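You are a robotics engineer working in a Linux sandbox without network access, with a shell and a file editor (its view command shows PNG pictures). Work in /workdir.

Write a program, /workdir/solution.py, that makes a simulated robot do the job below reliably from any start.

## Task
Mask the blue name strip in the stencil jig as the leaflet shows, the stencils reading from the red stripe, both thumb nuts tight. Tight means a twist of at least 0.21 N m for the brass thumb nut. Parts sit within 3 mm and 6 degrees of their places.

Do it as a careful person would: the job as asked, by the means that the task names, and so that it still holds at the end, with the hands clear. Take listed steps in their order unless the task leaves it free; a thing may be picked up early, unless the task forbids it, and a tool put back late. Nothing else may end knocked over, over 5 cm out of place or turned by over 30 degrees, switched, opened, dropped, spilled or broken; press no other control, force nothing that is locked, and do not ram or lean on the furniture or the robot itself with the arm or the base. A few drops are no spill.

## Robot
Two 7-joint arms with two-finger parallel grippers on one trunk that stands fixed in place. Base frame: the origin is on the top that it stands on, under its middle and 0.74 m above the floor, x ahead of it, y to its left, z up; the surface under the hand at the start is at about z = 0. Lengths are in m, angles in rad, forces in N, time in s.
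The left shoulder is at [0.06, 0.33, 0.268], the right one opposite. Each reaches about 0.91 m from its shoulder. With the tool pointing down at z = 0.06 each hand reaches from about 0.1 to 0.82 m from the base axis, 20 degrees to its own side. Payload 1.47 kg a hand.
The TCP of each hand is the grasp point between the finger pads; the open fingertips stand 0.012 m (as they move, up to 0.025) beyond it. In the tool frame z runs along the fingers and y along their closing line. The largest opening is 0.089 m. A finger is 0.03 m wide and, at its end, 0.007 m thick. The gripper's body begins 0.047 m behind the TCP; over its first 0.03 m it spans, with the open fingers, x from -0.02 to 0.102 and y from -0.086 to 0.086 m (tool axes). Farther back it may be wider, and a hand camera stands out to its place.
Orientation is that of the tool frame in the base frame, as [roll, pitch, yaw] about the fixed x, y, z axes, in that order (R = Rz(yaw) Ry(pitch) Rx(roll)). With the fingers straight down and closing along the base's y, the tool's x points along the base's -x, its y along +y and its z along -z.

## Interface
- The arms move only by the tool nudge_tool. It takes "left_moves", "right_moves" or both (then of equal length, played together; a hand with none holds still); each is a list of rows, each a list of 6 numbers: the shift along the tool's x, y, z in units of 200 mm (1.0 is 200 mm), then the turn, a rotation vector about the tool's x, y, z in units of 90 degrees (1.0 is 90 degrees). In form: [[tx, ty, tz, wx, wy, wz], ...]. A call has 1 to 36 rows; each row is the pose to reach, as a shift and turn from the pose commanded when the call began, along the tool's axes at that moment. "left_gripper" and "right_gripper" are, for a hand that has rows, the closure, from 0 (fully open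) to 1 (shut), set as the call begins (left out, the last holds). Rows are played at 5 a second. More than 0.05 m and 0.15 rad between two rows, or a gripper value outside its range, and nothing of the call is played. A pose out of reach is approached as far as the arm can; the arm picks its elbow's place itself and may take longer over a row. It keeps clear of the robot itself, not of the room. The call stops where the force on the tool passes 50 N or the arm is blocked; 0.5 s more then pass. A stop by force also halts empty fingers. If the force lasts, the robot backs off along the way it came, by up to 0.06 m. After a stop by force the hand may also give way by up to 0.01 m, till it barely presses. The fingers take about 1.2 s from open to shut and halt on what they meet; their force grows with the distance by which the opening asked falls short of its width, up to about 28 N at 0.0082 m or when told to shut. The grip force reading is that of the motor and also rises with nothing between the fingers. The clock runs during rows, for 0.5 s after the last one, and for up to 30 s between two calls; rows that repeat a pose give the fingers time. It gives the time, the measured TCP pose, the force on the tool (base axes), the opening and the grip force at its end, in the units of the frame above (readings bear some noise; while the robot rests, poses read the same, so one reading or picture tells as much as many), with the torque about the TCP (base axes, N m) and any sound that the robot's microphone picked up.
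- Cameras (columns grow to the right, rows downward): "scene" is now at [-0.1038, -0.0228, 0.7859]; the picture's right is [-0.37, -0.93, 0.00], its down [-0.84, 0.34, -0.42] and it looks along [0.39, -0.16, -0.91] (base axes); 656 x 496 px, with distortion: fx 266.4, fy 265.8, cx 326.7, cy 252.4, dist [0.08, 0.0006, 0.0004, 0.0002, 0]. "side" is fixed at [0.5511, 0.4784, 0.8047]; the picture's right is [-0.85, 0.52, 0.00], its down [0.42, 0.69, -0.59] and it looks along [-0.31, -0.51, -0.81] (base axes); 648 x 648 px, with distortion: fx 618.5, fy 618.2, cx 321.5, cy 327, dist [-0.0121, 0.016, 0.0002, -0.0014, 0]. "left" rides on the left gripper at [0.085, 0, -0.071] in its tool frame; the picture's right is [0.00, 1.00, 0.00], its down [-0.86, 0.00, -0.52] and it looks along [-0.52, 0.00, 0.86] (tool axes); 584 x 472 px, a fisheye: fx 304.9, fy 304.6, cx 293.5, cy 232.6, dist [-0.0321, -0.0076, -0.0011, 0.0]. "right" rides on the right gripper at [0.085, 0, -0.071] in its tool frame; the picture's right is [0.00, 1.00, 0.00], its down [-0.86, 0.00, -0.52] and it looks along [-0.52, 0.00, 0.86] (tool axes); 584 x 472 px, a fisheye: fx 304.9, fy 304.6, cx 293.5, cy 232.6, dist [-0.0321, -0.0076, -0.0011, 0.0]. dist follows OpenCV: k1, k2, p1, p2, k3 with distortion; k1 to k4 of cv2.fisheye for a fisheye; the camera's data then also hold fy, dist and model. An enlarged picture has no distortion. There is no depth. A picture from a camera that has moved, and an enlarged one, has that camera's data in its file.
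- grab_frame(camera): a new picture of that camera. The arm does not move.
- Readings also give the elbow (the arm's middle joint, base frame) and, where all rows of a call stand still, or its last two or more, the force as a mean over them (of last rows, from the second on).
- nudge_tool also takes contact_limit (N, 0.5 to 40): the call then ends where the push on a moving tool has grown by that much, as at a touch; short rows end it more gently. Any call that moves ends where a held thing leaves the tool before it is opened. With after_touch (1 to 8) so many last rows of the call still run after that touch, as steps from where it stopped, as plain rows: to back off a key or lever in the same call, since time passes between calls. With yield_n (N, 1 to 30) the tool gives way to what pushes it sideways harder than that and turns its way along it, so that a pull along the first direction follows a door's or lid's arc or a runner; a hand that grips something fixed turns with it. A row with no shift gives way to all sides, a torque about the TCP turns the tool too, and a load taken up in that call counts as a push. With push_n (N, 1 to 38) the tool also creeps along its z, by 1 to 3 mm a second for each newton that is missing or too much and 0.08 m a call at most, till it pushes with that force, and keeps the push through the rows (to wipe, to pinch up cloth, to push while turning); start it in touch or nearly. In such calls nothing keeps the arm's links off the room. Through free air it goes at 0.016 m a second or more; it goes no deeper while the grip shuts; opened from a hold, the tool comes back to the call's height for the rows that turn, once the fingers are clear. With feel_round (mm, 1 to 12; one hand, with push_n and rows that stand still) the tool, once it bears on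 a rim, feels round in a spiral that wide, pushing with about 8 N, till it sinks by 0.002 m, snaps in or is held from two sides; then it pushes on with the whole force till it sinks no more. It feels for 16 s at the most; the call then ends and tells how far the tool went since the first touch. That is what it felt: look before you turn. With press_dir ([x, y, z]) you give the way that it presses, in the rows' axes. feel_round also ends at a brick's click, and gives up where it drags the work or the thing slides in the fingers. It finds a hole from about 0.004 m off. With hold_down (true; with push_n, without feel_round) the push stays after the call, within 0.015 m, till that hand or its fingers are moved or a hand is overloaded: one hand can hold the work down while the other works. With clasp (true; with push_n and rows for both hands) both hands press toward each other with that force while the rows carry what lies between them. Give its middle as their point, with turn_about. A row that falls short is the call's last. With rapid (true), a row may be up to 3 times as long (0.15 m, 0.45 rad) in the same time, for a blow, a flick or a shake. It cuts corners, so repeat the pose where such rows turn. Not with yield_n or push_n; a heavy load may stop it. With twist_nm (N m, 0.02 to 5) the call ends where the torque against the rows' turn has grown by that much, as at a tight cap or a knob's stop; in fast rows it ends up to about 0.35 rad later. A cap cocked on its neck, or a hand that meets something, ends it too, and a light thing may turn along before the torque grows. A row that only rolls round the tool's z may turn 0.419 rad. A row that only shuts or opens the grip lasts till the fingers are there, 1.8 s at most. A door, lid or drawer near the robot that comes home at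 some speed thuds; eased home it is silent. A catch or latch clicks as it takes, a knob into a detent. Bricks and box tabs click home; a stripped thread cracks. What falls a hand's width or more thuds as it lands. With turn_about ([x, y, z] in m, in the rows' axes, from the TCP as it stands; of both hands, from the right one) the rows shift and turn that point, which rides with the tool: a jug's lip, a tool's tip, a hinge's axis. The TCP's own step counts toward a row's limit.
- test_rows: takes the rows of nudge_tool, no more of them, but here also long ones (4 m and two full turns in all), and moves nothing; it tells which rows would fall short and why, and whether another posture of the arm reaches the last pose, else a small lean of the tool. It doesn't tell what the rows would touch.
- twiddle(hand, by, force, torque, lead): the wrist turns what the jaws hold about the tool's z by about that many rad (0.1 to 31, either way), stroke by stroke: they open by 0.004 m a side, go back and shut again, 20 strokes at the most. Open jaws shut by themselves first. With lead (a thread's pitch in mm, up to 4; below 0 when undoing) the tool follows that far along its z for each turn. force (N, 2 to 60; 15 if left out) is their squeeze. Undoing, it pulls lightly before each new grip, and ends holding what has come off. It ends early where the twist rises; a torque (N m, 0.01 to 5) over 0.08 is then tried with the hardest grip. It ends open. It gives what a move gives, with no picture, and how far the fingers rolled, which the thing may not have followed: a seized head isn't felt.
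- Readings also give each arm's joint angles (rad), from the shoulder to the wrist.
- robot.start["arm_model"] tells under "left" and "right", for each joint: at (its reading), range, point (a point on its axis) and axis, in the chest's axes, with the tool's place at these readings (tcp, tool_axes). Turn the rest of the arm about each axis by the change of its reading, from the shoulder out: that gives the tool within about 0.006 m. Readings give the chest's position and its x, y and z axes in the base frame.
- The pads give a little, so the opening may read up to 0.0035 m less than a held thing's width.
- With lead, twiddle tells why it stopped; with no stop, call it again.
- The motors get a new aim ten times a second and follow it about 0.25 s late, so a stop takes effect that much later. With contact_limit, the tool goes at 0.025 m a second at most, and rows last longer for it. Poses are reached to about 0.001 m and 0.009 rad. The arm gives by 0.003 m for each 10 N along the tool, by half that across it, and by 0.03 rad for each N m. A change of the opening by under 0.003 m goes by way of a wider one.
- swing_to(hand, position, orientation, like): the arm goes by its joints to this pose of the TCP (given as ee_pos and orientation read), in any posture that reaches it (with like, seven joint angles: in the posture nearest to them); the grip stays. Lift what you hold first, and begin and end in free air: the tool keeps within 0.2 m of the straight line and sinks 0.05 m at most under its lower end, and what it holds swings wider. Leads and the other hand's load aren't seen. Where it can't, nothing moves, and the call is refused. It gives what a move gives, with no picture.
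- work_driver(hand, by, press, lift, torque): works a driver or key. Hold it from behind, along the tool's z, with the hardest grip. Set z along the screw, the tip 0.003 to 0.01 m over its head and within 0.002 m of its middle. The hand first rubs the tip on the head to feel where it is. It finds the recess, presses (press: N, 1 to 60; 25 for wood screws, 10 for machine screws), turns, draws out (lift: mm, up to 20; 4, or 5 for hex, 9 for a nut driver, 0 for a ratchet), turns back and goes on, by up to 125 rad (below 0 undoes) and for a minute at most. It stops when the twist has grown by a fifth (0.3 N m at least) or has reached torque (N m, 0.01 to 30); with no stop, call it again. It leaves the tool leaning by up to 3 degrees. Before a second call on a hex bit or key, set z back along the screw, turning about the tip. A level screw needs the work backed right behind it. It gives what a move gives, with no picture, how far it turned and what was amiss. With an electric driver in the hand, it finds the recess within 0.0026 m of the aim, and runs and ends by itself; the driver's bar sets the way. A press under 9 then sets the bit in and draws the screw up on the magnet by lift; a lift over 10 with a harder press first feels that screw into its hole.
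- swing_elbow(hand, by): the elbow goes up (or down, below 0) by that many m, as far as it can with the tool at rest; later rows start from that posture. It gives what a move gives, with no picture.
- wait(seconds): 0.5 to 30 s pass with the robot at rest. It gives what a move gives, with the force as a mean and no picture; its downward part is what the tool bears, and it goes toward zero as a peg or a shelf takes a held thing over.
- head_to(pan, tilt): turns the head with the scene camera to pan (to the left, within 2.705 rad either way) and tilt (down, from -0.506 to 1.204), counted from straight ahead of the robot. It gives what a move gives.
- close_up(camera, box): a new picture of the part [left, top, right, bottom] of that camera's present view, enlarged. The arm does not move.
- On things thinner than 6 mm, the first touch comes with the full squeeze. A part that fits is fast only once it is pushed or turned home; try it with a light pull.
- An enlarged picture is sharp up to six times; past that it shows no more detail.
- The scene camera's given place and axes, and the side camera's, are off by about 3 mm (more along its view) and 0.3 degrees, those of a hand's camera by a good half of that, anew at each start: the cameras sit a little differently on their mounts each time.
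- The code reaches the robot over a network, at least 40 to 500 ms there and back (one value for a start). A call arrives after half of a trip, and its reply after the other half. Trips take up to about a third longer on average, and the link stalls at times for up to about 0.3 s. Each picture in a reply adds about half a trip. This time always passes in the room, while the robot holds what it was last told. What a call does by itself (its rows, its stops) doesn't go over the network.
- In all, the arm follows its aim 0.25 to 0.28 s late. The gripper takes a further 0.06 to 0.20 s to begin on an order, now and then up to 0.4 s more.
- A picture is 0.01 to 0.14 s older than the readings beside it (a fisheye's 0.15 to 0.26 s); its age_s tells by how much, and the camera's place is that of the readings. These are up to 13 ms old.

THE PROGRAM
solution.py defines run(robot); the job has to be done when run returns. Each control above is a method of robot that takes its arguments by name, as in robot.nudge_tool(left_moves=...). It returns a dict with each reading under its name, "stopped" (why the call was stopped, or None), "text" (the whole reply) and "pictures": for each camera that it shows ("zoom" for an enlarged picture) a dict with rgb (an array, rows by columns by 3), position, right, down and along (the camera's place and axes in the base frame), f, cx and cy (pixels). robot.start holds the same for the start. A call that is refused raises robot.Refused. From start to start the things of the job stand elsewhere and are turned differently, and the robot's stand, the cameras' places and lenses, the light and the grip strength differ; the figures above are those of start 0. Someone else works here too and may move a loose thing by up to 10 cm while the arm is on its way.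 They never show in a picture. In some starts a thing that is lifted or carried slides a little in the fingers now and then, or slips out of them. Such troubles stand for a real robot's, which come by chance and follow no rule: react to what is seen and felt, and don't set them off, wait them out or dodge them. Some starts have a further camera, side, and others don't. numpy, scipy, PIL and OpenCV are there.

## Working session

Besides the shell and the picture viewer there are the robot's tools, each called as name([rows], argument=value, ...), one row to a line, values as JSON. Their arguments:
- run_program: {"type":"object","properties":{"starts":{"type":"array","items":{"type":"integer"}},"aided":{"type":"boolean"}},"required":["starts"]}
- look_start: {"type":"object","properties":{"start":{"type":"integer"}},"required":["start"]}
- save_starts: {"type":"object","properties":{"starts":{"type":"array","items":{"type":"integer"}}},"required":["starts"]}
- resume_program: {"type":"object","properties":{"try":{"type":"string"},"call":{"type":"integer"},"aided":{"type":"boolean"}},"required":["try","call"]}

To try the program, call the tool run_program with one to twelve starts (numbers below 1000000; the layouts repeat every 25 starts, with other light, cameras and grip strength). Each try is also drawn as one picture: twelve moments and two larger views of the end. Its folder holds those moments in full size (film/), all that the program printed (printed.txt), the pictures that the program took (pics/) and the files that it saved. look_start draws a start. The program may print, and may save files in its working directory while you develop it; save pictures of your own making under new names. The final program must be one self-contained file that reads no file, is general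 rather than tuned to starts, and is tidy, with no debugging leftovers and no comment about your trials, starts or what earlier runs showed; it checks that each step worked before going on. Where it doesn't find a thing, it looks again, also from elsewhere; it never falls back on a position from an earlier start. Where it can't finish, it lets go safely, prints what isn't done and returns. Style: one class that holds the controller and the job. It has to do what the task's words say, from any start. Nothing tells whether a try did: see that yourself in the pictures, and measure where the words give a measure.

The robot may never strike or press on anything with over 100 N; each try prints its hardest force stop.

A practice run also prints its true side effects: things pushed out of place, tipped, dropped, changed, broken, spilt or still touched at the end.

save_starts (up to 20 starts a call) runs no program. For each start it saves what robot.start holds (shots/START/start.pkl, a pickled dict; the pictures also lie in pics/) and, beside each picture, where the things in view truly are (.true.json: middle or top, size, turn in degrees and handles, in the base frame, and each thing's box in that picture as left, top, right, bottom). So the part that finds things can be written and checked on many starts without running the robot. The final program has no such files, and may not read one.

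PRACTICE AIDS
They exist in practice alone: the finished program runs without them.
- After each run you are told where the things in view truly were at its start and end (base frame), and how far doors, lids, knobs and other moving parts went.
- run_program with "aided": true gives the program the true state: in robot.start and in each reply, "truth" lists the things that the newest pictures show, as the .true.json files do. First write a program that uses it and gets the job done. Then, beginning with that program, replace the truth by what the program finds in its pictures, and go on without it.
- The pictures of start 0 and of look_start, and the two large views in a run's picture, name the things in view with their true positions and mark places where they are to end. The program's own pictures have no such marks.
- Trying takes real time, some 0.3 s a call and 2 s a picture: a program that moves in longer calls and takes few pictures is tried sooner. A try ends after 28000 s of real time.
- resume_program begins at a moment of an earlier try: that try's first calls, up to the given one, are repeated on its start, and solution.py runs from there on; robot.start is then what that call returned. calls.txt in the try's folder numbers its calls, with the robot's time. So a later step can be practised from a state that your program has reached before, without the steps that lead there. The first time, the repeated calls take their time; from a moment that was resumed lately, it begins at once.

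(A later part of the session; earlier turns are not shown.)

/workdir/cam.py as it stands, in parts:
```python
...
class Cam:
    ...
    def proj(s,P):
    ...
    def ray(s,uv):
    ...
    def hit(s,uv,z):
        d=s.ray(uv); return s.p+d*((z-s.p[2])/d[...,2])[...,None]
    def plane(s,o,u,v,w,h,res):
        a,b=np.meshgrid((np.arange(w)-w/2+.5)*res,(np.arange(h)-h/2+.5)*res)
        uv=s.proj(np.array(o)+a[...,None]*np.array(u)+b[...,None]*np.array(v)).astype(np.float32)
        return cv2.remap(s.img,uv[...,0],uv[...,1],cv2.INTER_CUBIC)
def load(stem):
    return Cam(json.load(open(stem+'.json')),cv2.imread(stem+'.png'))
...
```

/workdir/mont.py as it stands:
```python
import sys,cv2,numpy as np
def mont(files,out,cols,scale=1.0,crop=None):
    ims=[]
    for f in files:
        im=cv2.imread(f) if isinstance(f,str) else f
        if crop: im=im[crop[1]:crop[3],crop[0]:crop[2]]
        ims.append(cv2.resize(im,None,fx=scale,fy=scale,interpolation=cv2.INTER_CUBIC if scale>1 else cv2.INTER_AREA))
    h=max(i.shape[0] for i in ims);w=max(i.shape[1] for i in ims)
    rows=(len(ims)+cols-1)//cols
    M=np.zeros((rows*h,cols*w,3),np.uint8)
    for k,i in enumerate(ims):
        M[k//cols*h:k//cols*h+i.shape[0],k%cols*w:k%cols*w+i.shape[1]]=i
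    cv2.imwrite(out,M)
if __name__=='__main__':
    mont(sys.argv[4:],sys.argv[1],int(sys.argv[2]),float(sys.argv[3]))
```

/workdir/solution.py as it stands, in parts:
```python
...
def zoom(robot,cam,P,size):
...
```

run_program(starts=[0])

```text
start 0: the program ran to its end; ended at 44 s after 44 calls; force stops 0; side effects: none; picture: runs/005_start0/film.png
truly, at the start (base frame, m): blue name strip middle [0.202, -0.16, 0.019], turned -90.0 degrees; arrow stencil middle [0.319, 0.231, 0.015], turned -176.0 degrees; one stencil middle [0.434, 0.219, 0.015], turned 106.0 degrees; zero stencil middle [0.405, 0.108, 0.019], turned 36.0 degrees; zero stencil middle [0.182, 0.087, 0.019], turned -117.0 degrees; letter stencil middle [0.108, 0.22, 0.01], turned 41.0 degrees; star stencil middle [0.423, -0.128, 0.019], turned -71.0 degrees; black clamp frame middle [0.262, -0.531, 0.019], turned -168.0 degrees; brass thumb nut middle [0.319, -0.36, 0.018], turned 97.0 degrees; brass thumb nut middle [0.076, -0.158, 0.009], turned -121.0 degrees; stencil leaflet middle [0.586, -0.16, 0.142], turned -90.0 degrees; stencil jig middle [0.322, -0.16, 0.036], turned -90.0 degrees; stencil work board middle [0.422, -0.16, 0.009], turned -90.0 degrees
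truly, at the end (base frame, m): blue name strip middle [0.202, -0.16, 0.019], turned -90.0 degrees; arrow stencil middle [0.319, 0.231, 0.015], turned -176.0 degrees; one stencil middle [0.434, 0.219, 0.015], turned 106.0 degrees; zero stencil middle [0.405, 0.108, 0.019], turned 36.0 degrees; zero stencil middle [0.182, 0.087, 0.019], turned -117.0 degrees; letter stencil middle [0.108, 0.22, 0.01], turned 41.0 degrees; star stencil middle [0.423, -0.128, 0.019], turned -71.0 degrees; black clamp frame middle [0.262, -0.531, 0.019], turned -168.0 degrees; brass thumb nut middle [0.319, -0.36, 0.018], turned 97.0 degrees; brass thumb nut middle [0.076, -0.158, 0.009], turned -121.0 degrees; stencil jig middle [0.322, -0.16, 0.036], turned -90.0 degrees; stencil work board middle [0.422, -0.16, 0.009], turned -90.0 degrees
 -0.499, 0.1178] [3.141, -0.007, -3.136] F [0.2, -0.4, 0.2] T [-0.02, -0.01, -0.03] w 0.0887 0.2 stop None
[191, 22, 381, 213] 2.29 times; it has an f, cx and cy of its own
d t 21.2 [0.3498, -0.5305, 0.2503] [3.135, 0.007, 3.136] F [-0.2, -0.4, 0.4] T [0.02, -0.04, 0.0] w 0.0887 0.0 stop None
[137, 0, 443, 218] 1.25 times; it has an f, cx and cy of its own
e t 23.7 [0.448, 0.1081, 0.1009] [3.138, -0.004, -3.14] F [0.9, -0.6, 0.8] T [0.05, -0.01, 0.01] w 0.0889 0.1 stop None
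[215, 73, 371, 228] 3.26 times; it has an f, cx and cy of its own
f t 27.7 [0.3575, 0.0722, 0.0888] [-3.14, 0.498, -2.508] F [-0.8, 0.0, 0.2] T [0.0, -0.02, 0.02] w 0.0889 0.2 stop None
[230, 181, 358, 309] 4.38 times; it has an f, cx and cy of its own
e t 30.4 [0.3798, 0.2295, 0.099] [-3.14, 0.0, 3.136] F [-0.2, -0.3, -0.6] T [0.0, -0.01, 0.04] w 0.0889 0.1 stop None
[215, 36, 376, 197] 2.82 times; it has an f, cx and cy of its own
e t 32.3 [0.4796, 0.2191, 0.0994] [3.141, -0.002, 3.138] F [0.0, -0.6, 0.4] T [0.03, 0.01, 0.02] w 0.0889 0.2 stop None
[213, 66, 371, 224] 3.15 times; it has an f, cx and cy of its own
e t 38.7 [0.4395, -0.1281, 0.1609] [3.14, 0.0, -3.14] F [-0.5, -0.6, -0.3] T [-0.01, 0.02, 0.01] w 0.0887 0.2 stop None
[237, 107, 347, 217] 4.85 times; it has an f, cx and cy of its own
e t 41.7 [0.2537, 0.1015, 0.2004] [-3.14, 0.005, -2.142] F [0.4, 0.3, -1.0] T [0.01, 0.03, 0.02] w 0.0887 0.1 stop None
e t 43.0 [0.2117, 0.1278, 0.1816] [3.14, 0.004, -1.922] F [-0.2, 0.7, 0.4] T [0.05, -0.02, -0.04] w 0.0887 0.1 stop None
time_s: 43.0
left_ee_pos: [0.4023, 0.2467, 0.3028]
left_orientation: [-3.142, 0.002, -3.136]
left_force: [-0.9, -0.4, 0.0]
left_ft_torque: [0.01, 0.01, -0.01]
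left_grip_width: 0.0889
left_grip_force: 0.0
left_joint angles: [0.796, -0.489, -0.447, 2.239, -0.209, 1.353, -2.697]
left_elbow: [0.0091, 0.4144, 0.5515]
right_ee_pos: [0.2117, 0.1278, 0.1816]
right_orientation: [3.14, 0.004, -1.922]
right_force: [-0.2, 0.7, 0.4]
right_ft_torque: [0.05, -0.02, -0.04]
right_grip_width: 0.0887
right_grip_force: 0.1
right_joint angles: [3.067, -0.679, -1.588, 2.026, -0.737, 1.206, -2.58]
right_elbow: [0.2468, -0.2912, 0.4933]
right hand out of reach, approached as far as the arm can: row 3 (row 3: joint 1 at its end (1 is at the shoulder); short by 0.029 m and 0.122 rad)
right joints allow a turn about the tool's z of: [5.76, -0.524]
chest position: [0.0001, -0.0001, 0.268]
chest axes: [[1.0, 0.0, 0.0], [0.0, 1.0, 0.0], [0.0, 0.0, 1.0]]
head pan, tilt: [-0.384, 1.134]
```

View /workdir/v/a.png

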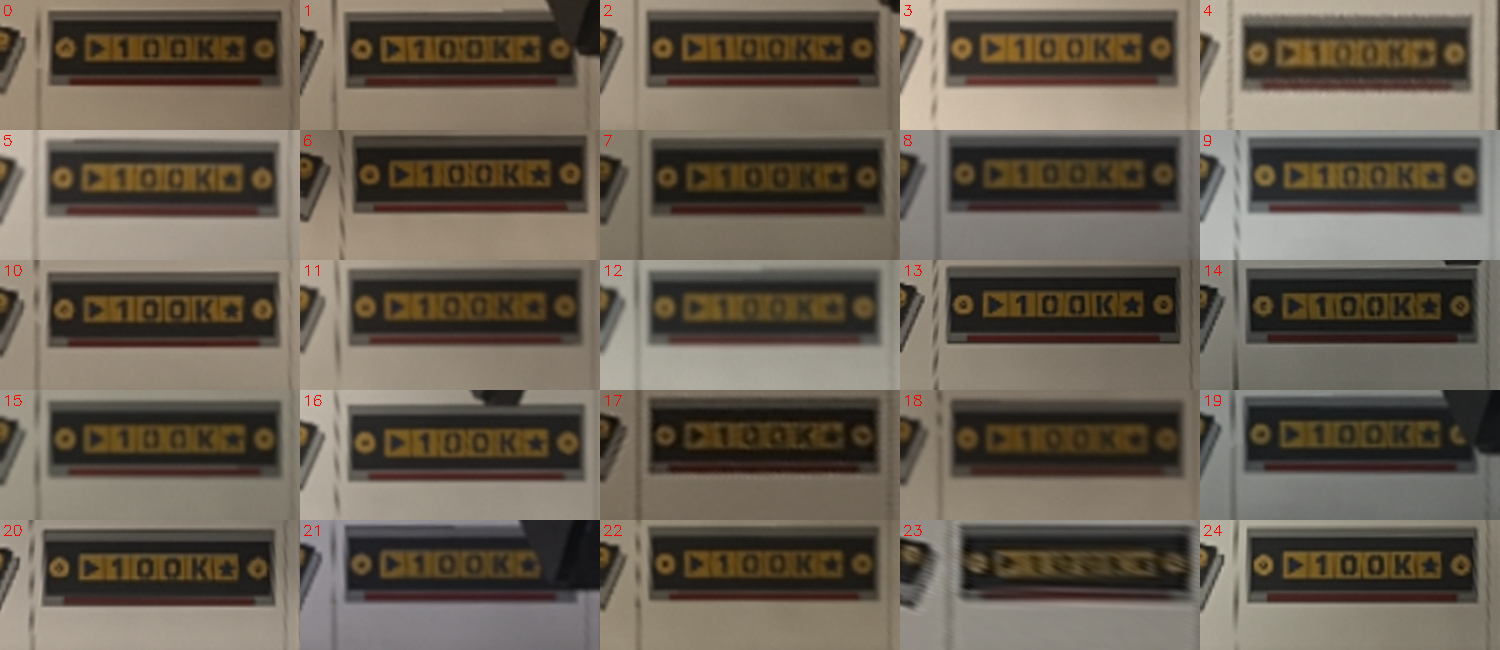

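```bash
cd /workdir; ls runs/005_start0/pics/*zoom.png | xargs -n1 basename | tr '\n' ' '; python3 -c "
from mont import *
import glob
F=sorted(glob.glob('runs/005_start0/pics/*zoom.png'))
I=[]
for f in F:
    i=np.ascontiguousarray(cv2.imread(f)[::-1,::-1]); cv2.putText(i,f[-12:-9],(2,20),0,.7,(0,0,255),2); I.append(i)
mont(I[:6],'v/a.png',3,1)
mont(I[6:],'v/b.png',3,1)
"
```

```text
004_zoom.png 005_zoom.png 009_zoom.png 012_zoom.png 017_zoom.png 022_zoom.png 025_zoom.png 028_zoom.png 033_zoom.png 037_zoom.png 040_zoom.png 046_zoom.png 
```

View /workdir/v/a.png

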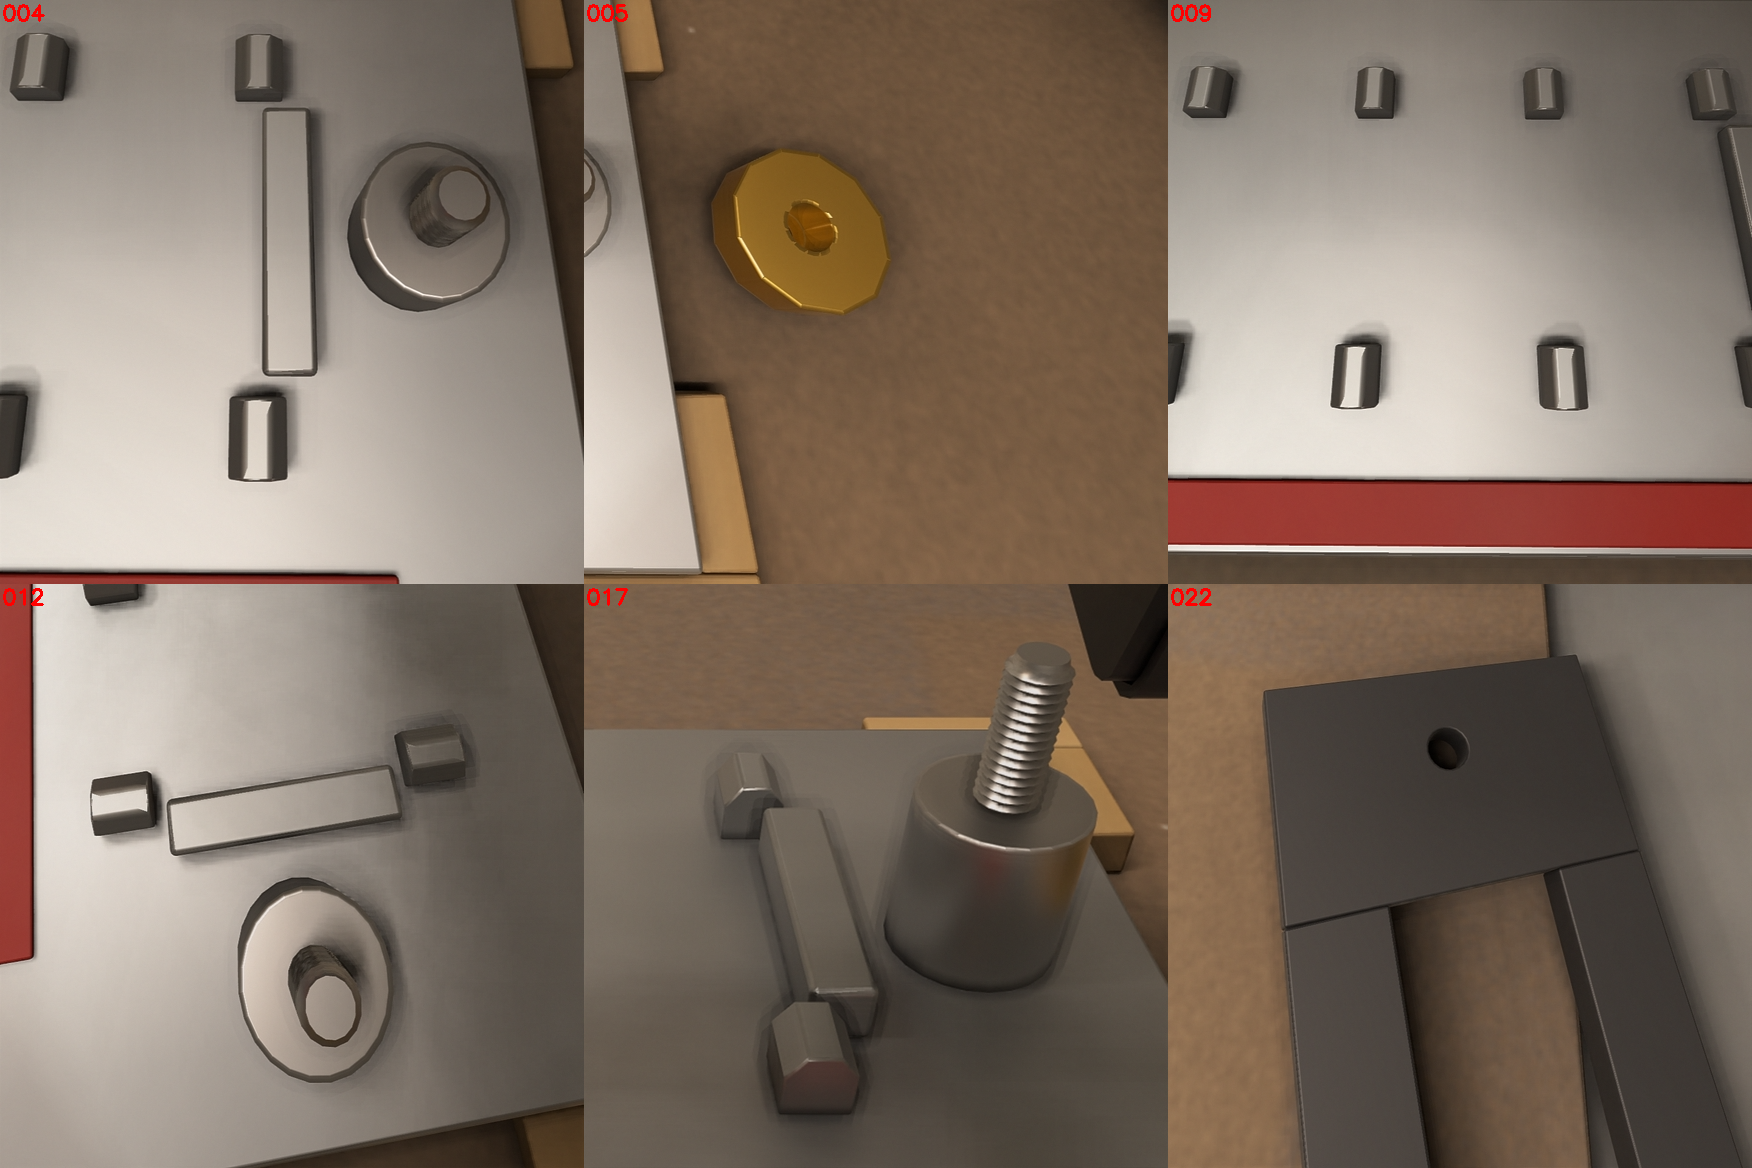

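View /workdir/v/b.png

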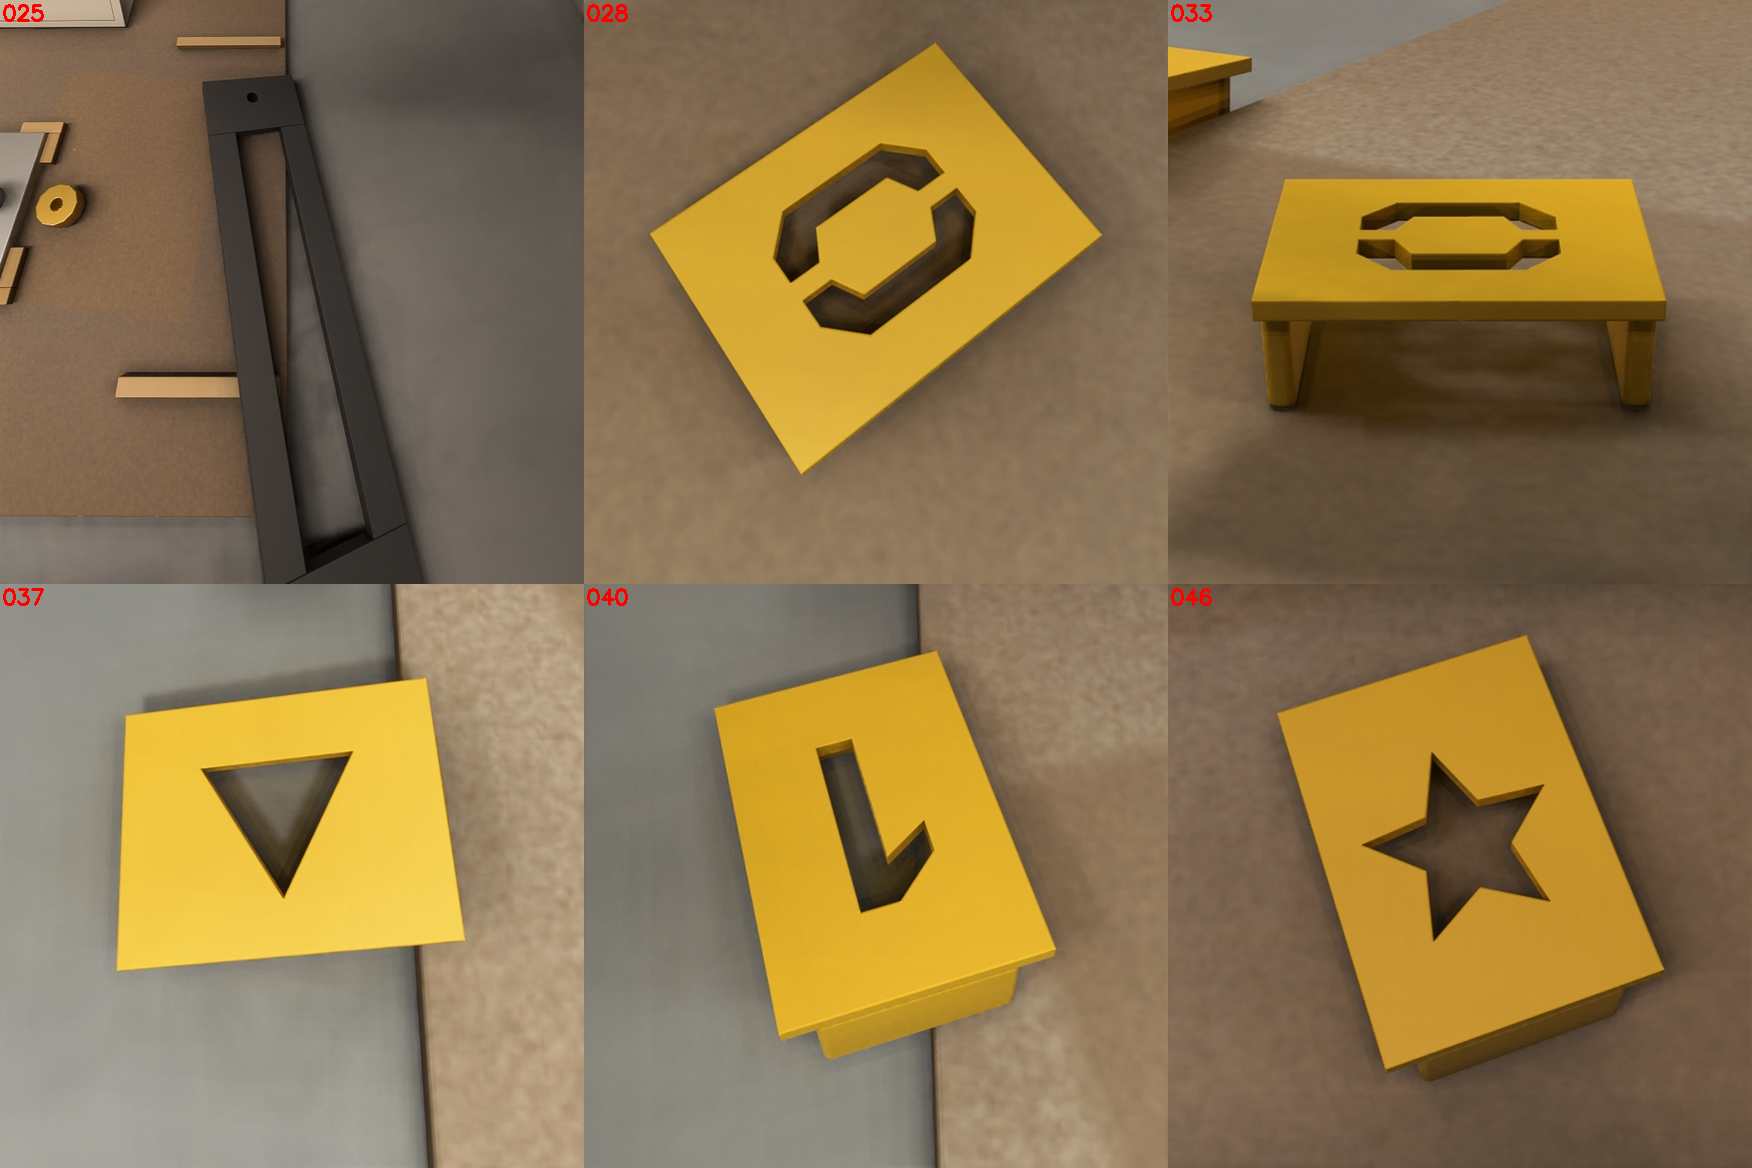

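```bash
cd /workdir; cat > meas.py <<'E'
from cam import *
np.set_printoptions(precision=4,suppress=True)
L=lambda n:load(f'runs/005_start0/pics/{n:03d}_zoom')
def px(u,v,col,row): return np.array([583-(u-584*col),583-(v-584*row)],float)
def tri(*obs):
    A=np.zeros((3,3));b=np.zeros(3)
    for c,uv in obs:
        d=c.ray(uv);M=np.eye(3)-np.outer(d,d);A+=M;b+=M@c.p
    X=np.linalg.solve(A,b); return X,[round(float(np.linalg.norm(c.proj(X)-uv)),1) for c,uv in obs]
c4,c12,c17,c9,c5=L(4),L(12),L(17),L(9),L(5)
print('stud top',tri((c4,px(462,194,0,0)),(c12,px(331,1008,0,1)),(c17,px(1043,658,1,1))))
print('bar near right',tri((c4,px(317,375,0,0)),(c12,px(171,855,0,1)),(c17,px(879,990,1,1))))
print('bar near left',tri((c4,px(264,375,0,0)),(c12,px(168,800,0,1)),(c17,px(812,990,1,1))))
print('bar far right',tri((c4,px(309,108,0,0)),(c12,px(402,817,0,1)),(c17,px(822,809,1,1))))
print('bar far left',tri((c4,px(263,108,0,0)),(c12,px(391,765,0,1)),(c17,px(764,809,1,1))))
print('peg near top near',tri((c4,px(258,480,0,0)),(c12,px(91,807,0,1)),(c17,px(816,1061,1,1))))
print('peg near top far',tri((c4,px(258,399,0,0)),(c12,px(147,800,0,1)),(c17,px(808,1003,1,1))))
print('peg far top near',tri((c4,px(260,88,0,0)),(c12,px(408,752,0,1)),(c17,px(751,789,1,1))))
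print('red corner',tri((c4,px(398,577,0,0)),(c12,px(34,959,0,1))))
for n,p in dict(pegfoot_l=(780,1113),pegfoot_r=(853,1113),spacer_foot=(985,992)).items(): print(n,[c17.hit(px(*p,1,1),z) for z in (0.015,0.017,0.019)])
from mont import mont
I=[]
for c,z in ((c4,0.017),(c4,0.039),(c12,0.039),(c4,0.025),(c9,0.025),(c5,0.026)):
    o=[0.322,-0.29 if c is not c9 else -0.22,z]
    if c is c5:o=[0.319,-0.36,z]
    im=c.plane(o,[0,-1,0],[-1,0,0],600,600,0.000125)
    for k in range(-7,8):
        t=300+k*40; im[t,::4]=(0,255,0) if k else (0,0,255); im[::4,t]=(0,255,0) if k else (0,0,255)
    I.append(im)
mont(I,'v/a.png',3)
E
python3 meas.py
```

```text
stud top (array([ 0.3225, -0.3063,  0.0616]), [3.1, 12.6, 7.3])
bar near right (array([ 0.3027, -0.2889,  0.0283]), [3.3, 9.0, 6.7])
bar near left (array([ 0.3028, -0.281 ,  0.0282]), [3.9, 8.9, 6.5])
bar far right (array([ 0.3421, -0.2892,  0.0277]), [2.0, 8.8, 6.9])
bar far left (array([ 0.3422, -0.2811,  0.0276]), [2.3, 7.7, 5.8])
peg near top near (array([ 0.2901, -0.2798,  0.0286]), [5.6, 6.1, 0.9])
peg near top far (array([ 0.2996, -0.2802,  0.0289]), [3.0, 6.1, 4.0])
peg far top near (array([ 0.3454, -0.28  ,  0.0288]), [6.1, 9.8, 3.3])
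red corner (array([ 0.2794, -0.2992,  0.0257]), [6.6, 6.3])
pegfoot_l [array([ 0.2951, -0.2784,  0.015 ]), array([ 0.2932, -0.2778,  0.017 ]), array([ 0.2912, -0.2773,  0.019 ])]
pegfoot_r [array([ 0.295 , -0.2872,  0.015 ]), array([ 0.2931, -0.2865,  0.017 ]), array([ 0.2912, -0.2858,  0.019 ])]
spacer_foot [array([ 0.3171, -0.3091,  0.015 ]), array([ 0.3148, -0.3081,  0.017 ]), array([ 0.3126, -0.3071,  0.019 ])]
```

View /workdir/v/a.png

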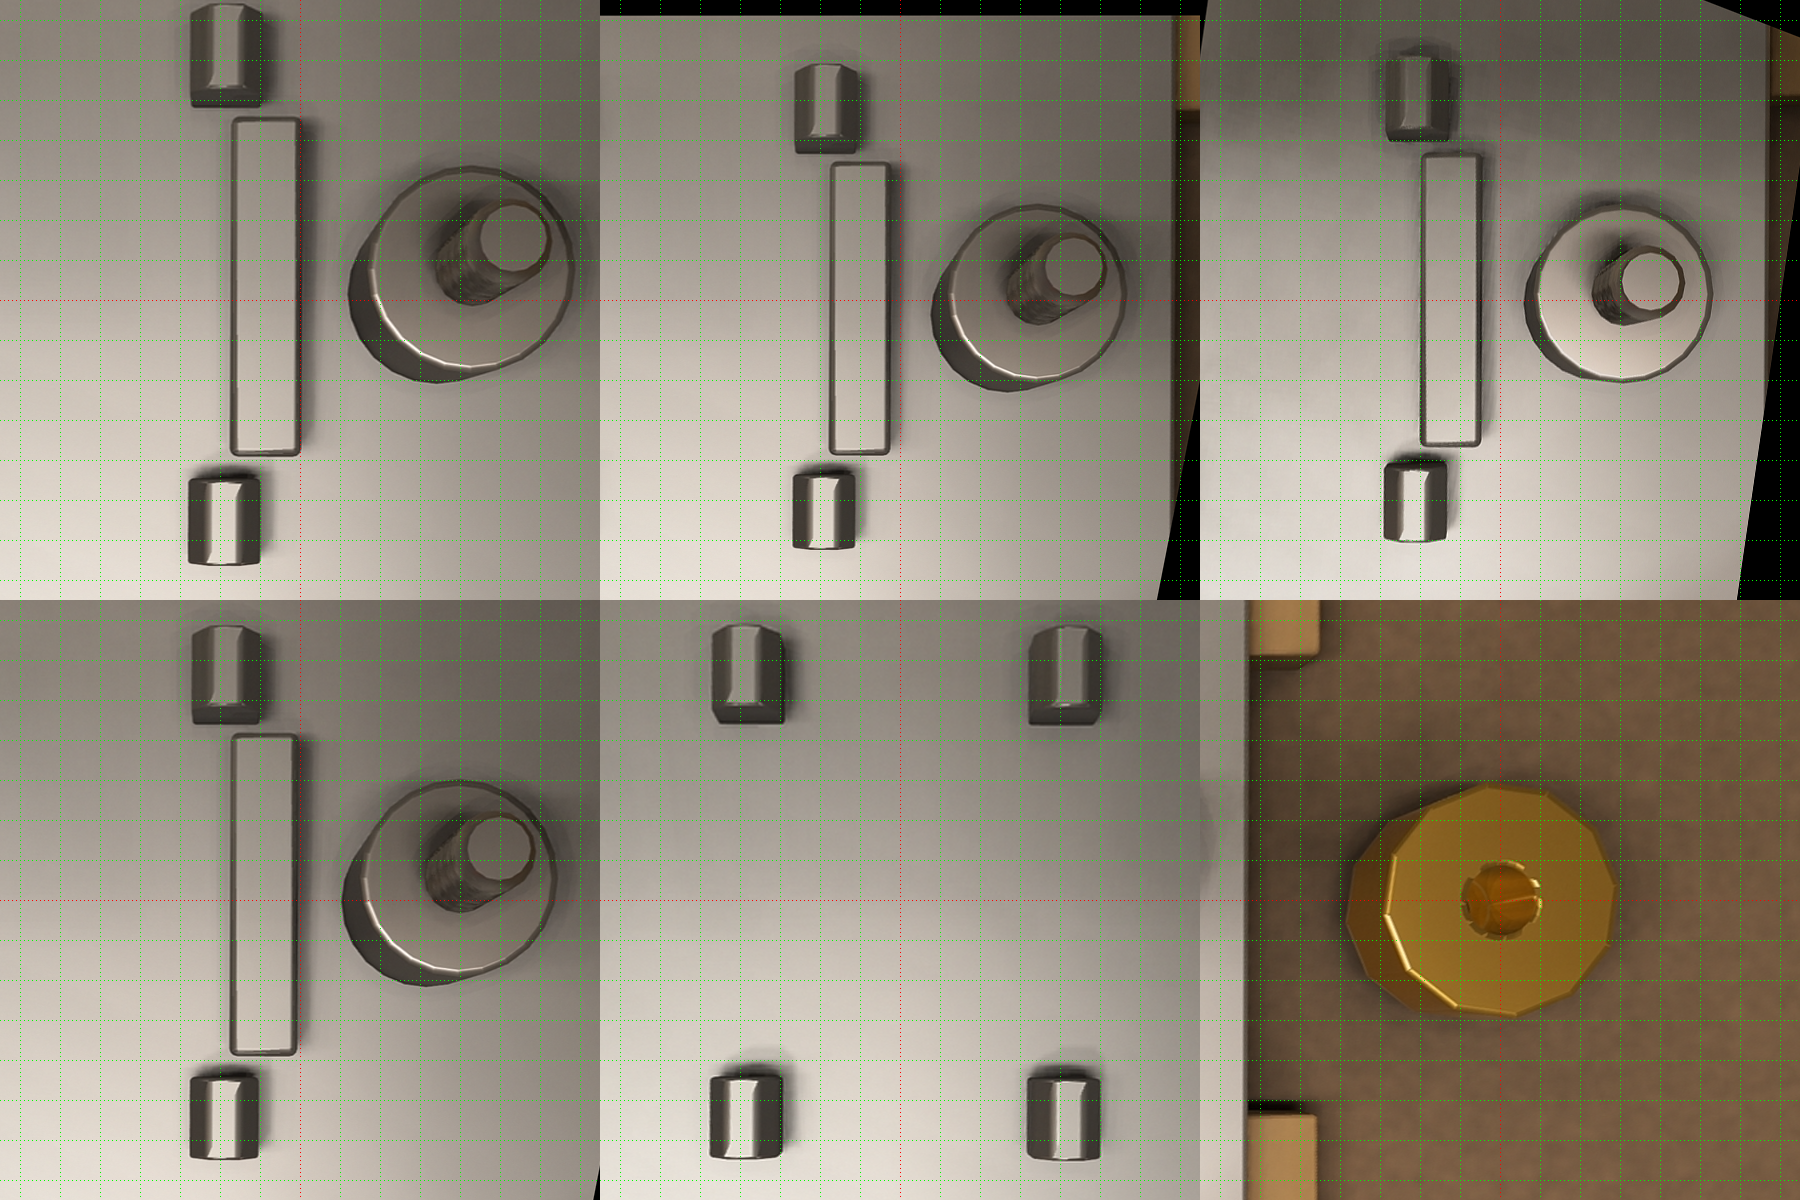

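```bash
cd /workdir; python3 - <<'E'
from cam import *
from mont import mont
ims=[]
for s,c in ((0,'scene'),(9,'scene'),(4,'scene'),(4,'side'),(23,'scene'),(12,'side')):
    C=load(f'shots/{s}/pics/000_{c}')
    im=C.plane([0.3,-0.2,0.0],[0,-1,0],[-1,0,0],900,550,0.002)
    for k in range(-9,9): im[::4,450+k*50]=(0,255,0) if k!=-2 else (0,0,255)
    for k in range(-5,6): im[275+k*50,::4]=(0,255,0) if k!=3 else (0,0,255)
    cv2.putText(im,f'{s} {c}',(2,15),0,.5,(0,0,255)); ims.append(im)
mont(ims,'v/a.png',2)
for s in range(25):
    print(s,[np.round(load(f'shots/{s}/pics/000_{c}').p,2).tolist() for c in('scene','side')], [ (load(f'shots/{s}/pics/000_{c}').f,load(f'shots/{s}/pics/000_{c}').img.shape[:2]) for c in('left','right')])
E
```

```text
0 [[-0.1, -0.02, 0.79], [0.55, 0.48, 0.8]] [(304.9, (472, 584)), (304.9, (472, 584))]
1 [[-0.1, -0.01, 0.79], [0.19, 0.69, 0.88]] [(304.9, (472, 584)), (304.9, (472, 584))]
2 [[0.51, 0.65, 0.79], [-0.14, 0.02, 1.17]] [(304.9, (472, 584)), (304.9, (472, 584))]
3 [[0.59, 1.29, 1.23], [-0.05, -0.07, 1.17]] [(304.9, (472, 584)), (304.9, (472, 584))]
4 [[-0.07, -0.72, 1.15], [0.52, -0.54, 1.15]] [(304.9, (472, 584)), (304.9, (472, 584))]
5 [[0.57, 0.57, 0.73], [-0.05, -0.01, 1.08]] [(304.9, (472, 584)), (304.9, (472, 584))]
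6 [[0.46, 0.95, 1.0], [-0.18, 0.28, 1.44]] [(304.9, (472, 584)), (304.9, (472, 584))]
7 [[0.12, 0.68, 0.68], [-0.03, -0.09, 1.42]] [(304.9, (472, 584)), (304.9, (472, 584))]
8 [[-0.1, -0.01, 0.79], [-0.26, 0.34, 0.98]] [(304.9, (472, 584)), (304.9, (472, 584))]
9 [[0.52, 0.68, 0.93], [0.04, -0.01, 1.14]] [(304.9, (472, 584)), (304.9, (472, 584))]
10 [[0.55, -0.45, 0.98], [-0.05, 0.49, 0.98]] [(304.9, (472, 584)), (304.9, (472, 584))]
11 [[0.51, 0.51, 0.95], [-0.06, -0.04, 1.08]] [(304.9, (472, 584)), (304.9, (472, 584))]
12 [[0.07, 0.93, 1.18], [-0.1, -0.12, 1.11]] [(304.9, (472, 584)), (304.9, (472, 584))]
13 [[0.4, 0.61, 0.86], [-0.11, -0.22, 1.12]] [(304.9, (472, 584)), (304.9, (472, 584))]
14 [[0.5, 0.94, 1.07], [-0.14, -0.1, 1.14]] [(304.9, (472, 584)), (304.9, (472, 584))]
15 [[-0.06, 0.99, 0.87], [0.42, 1.36, 1.08]] [(304.9, (472, 584)), (304.9, (472, 584))]
16 [[-0.07, 0.46, 0.98], [0.4, 0.8, 0.71]] [(304.9, (472, 584)), (304.9, (472, 584))]
17 [[-0.01, 0.21, 0.94], [0.55, -0.74, 0.94]] [(304.9, (472, 584)), (304.9, (472, 584))]
18 [[0.33, 1.13, 0.94], [-0.73, 1.07, 1.16]] [(304.9, (472, 584)), (304.9, (472, 584))]
19 [[-0.1, -0.01, 0.79], [0.17, 1.36, 1.14]] [(304.9, (472, 584)), (304.9, (472, 584))]
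20 [[0.57, 0.55, 1.24], [-0.12, 0.31, 0.96]] [(304.9, (472, 584)), (304.9, (472, 584))]
21 [[-0.2, -0.1, 1.15], [0.37, -0.39, 1.17]] [(304.9, (472, 584)), (304.9, (472, 584))]
22 [[0.28, 0.71, 0.91], [-0.13, 0.0, 1.07]] [(304.9, (472, 584)), (304.9, (472, 584))]
23 [[0.46, 0.82, 0.69], [-0.13, 0.1, 1.41]] [(304.9, (472, 584)), (304.9, (472, 584))]
24 [[0.43, 0.6, 0.82], [-0.41, 0.42, 0.82]] [(304.9, (472, 584)), (304.9, (472, 584))]
```

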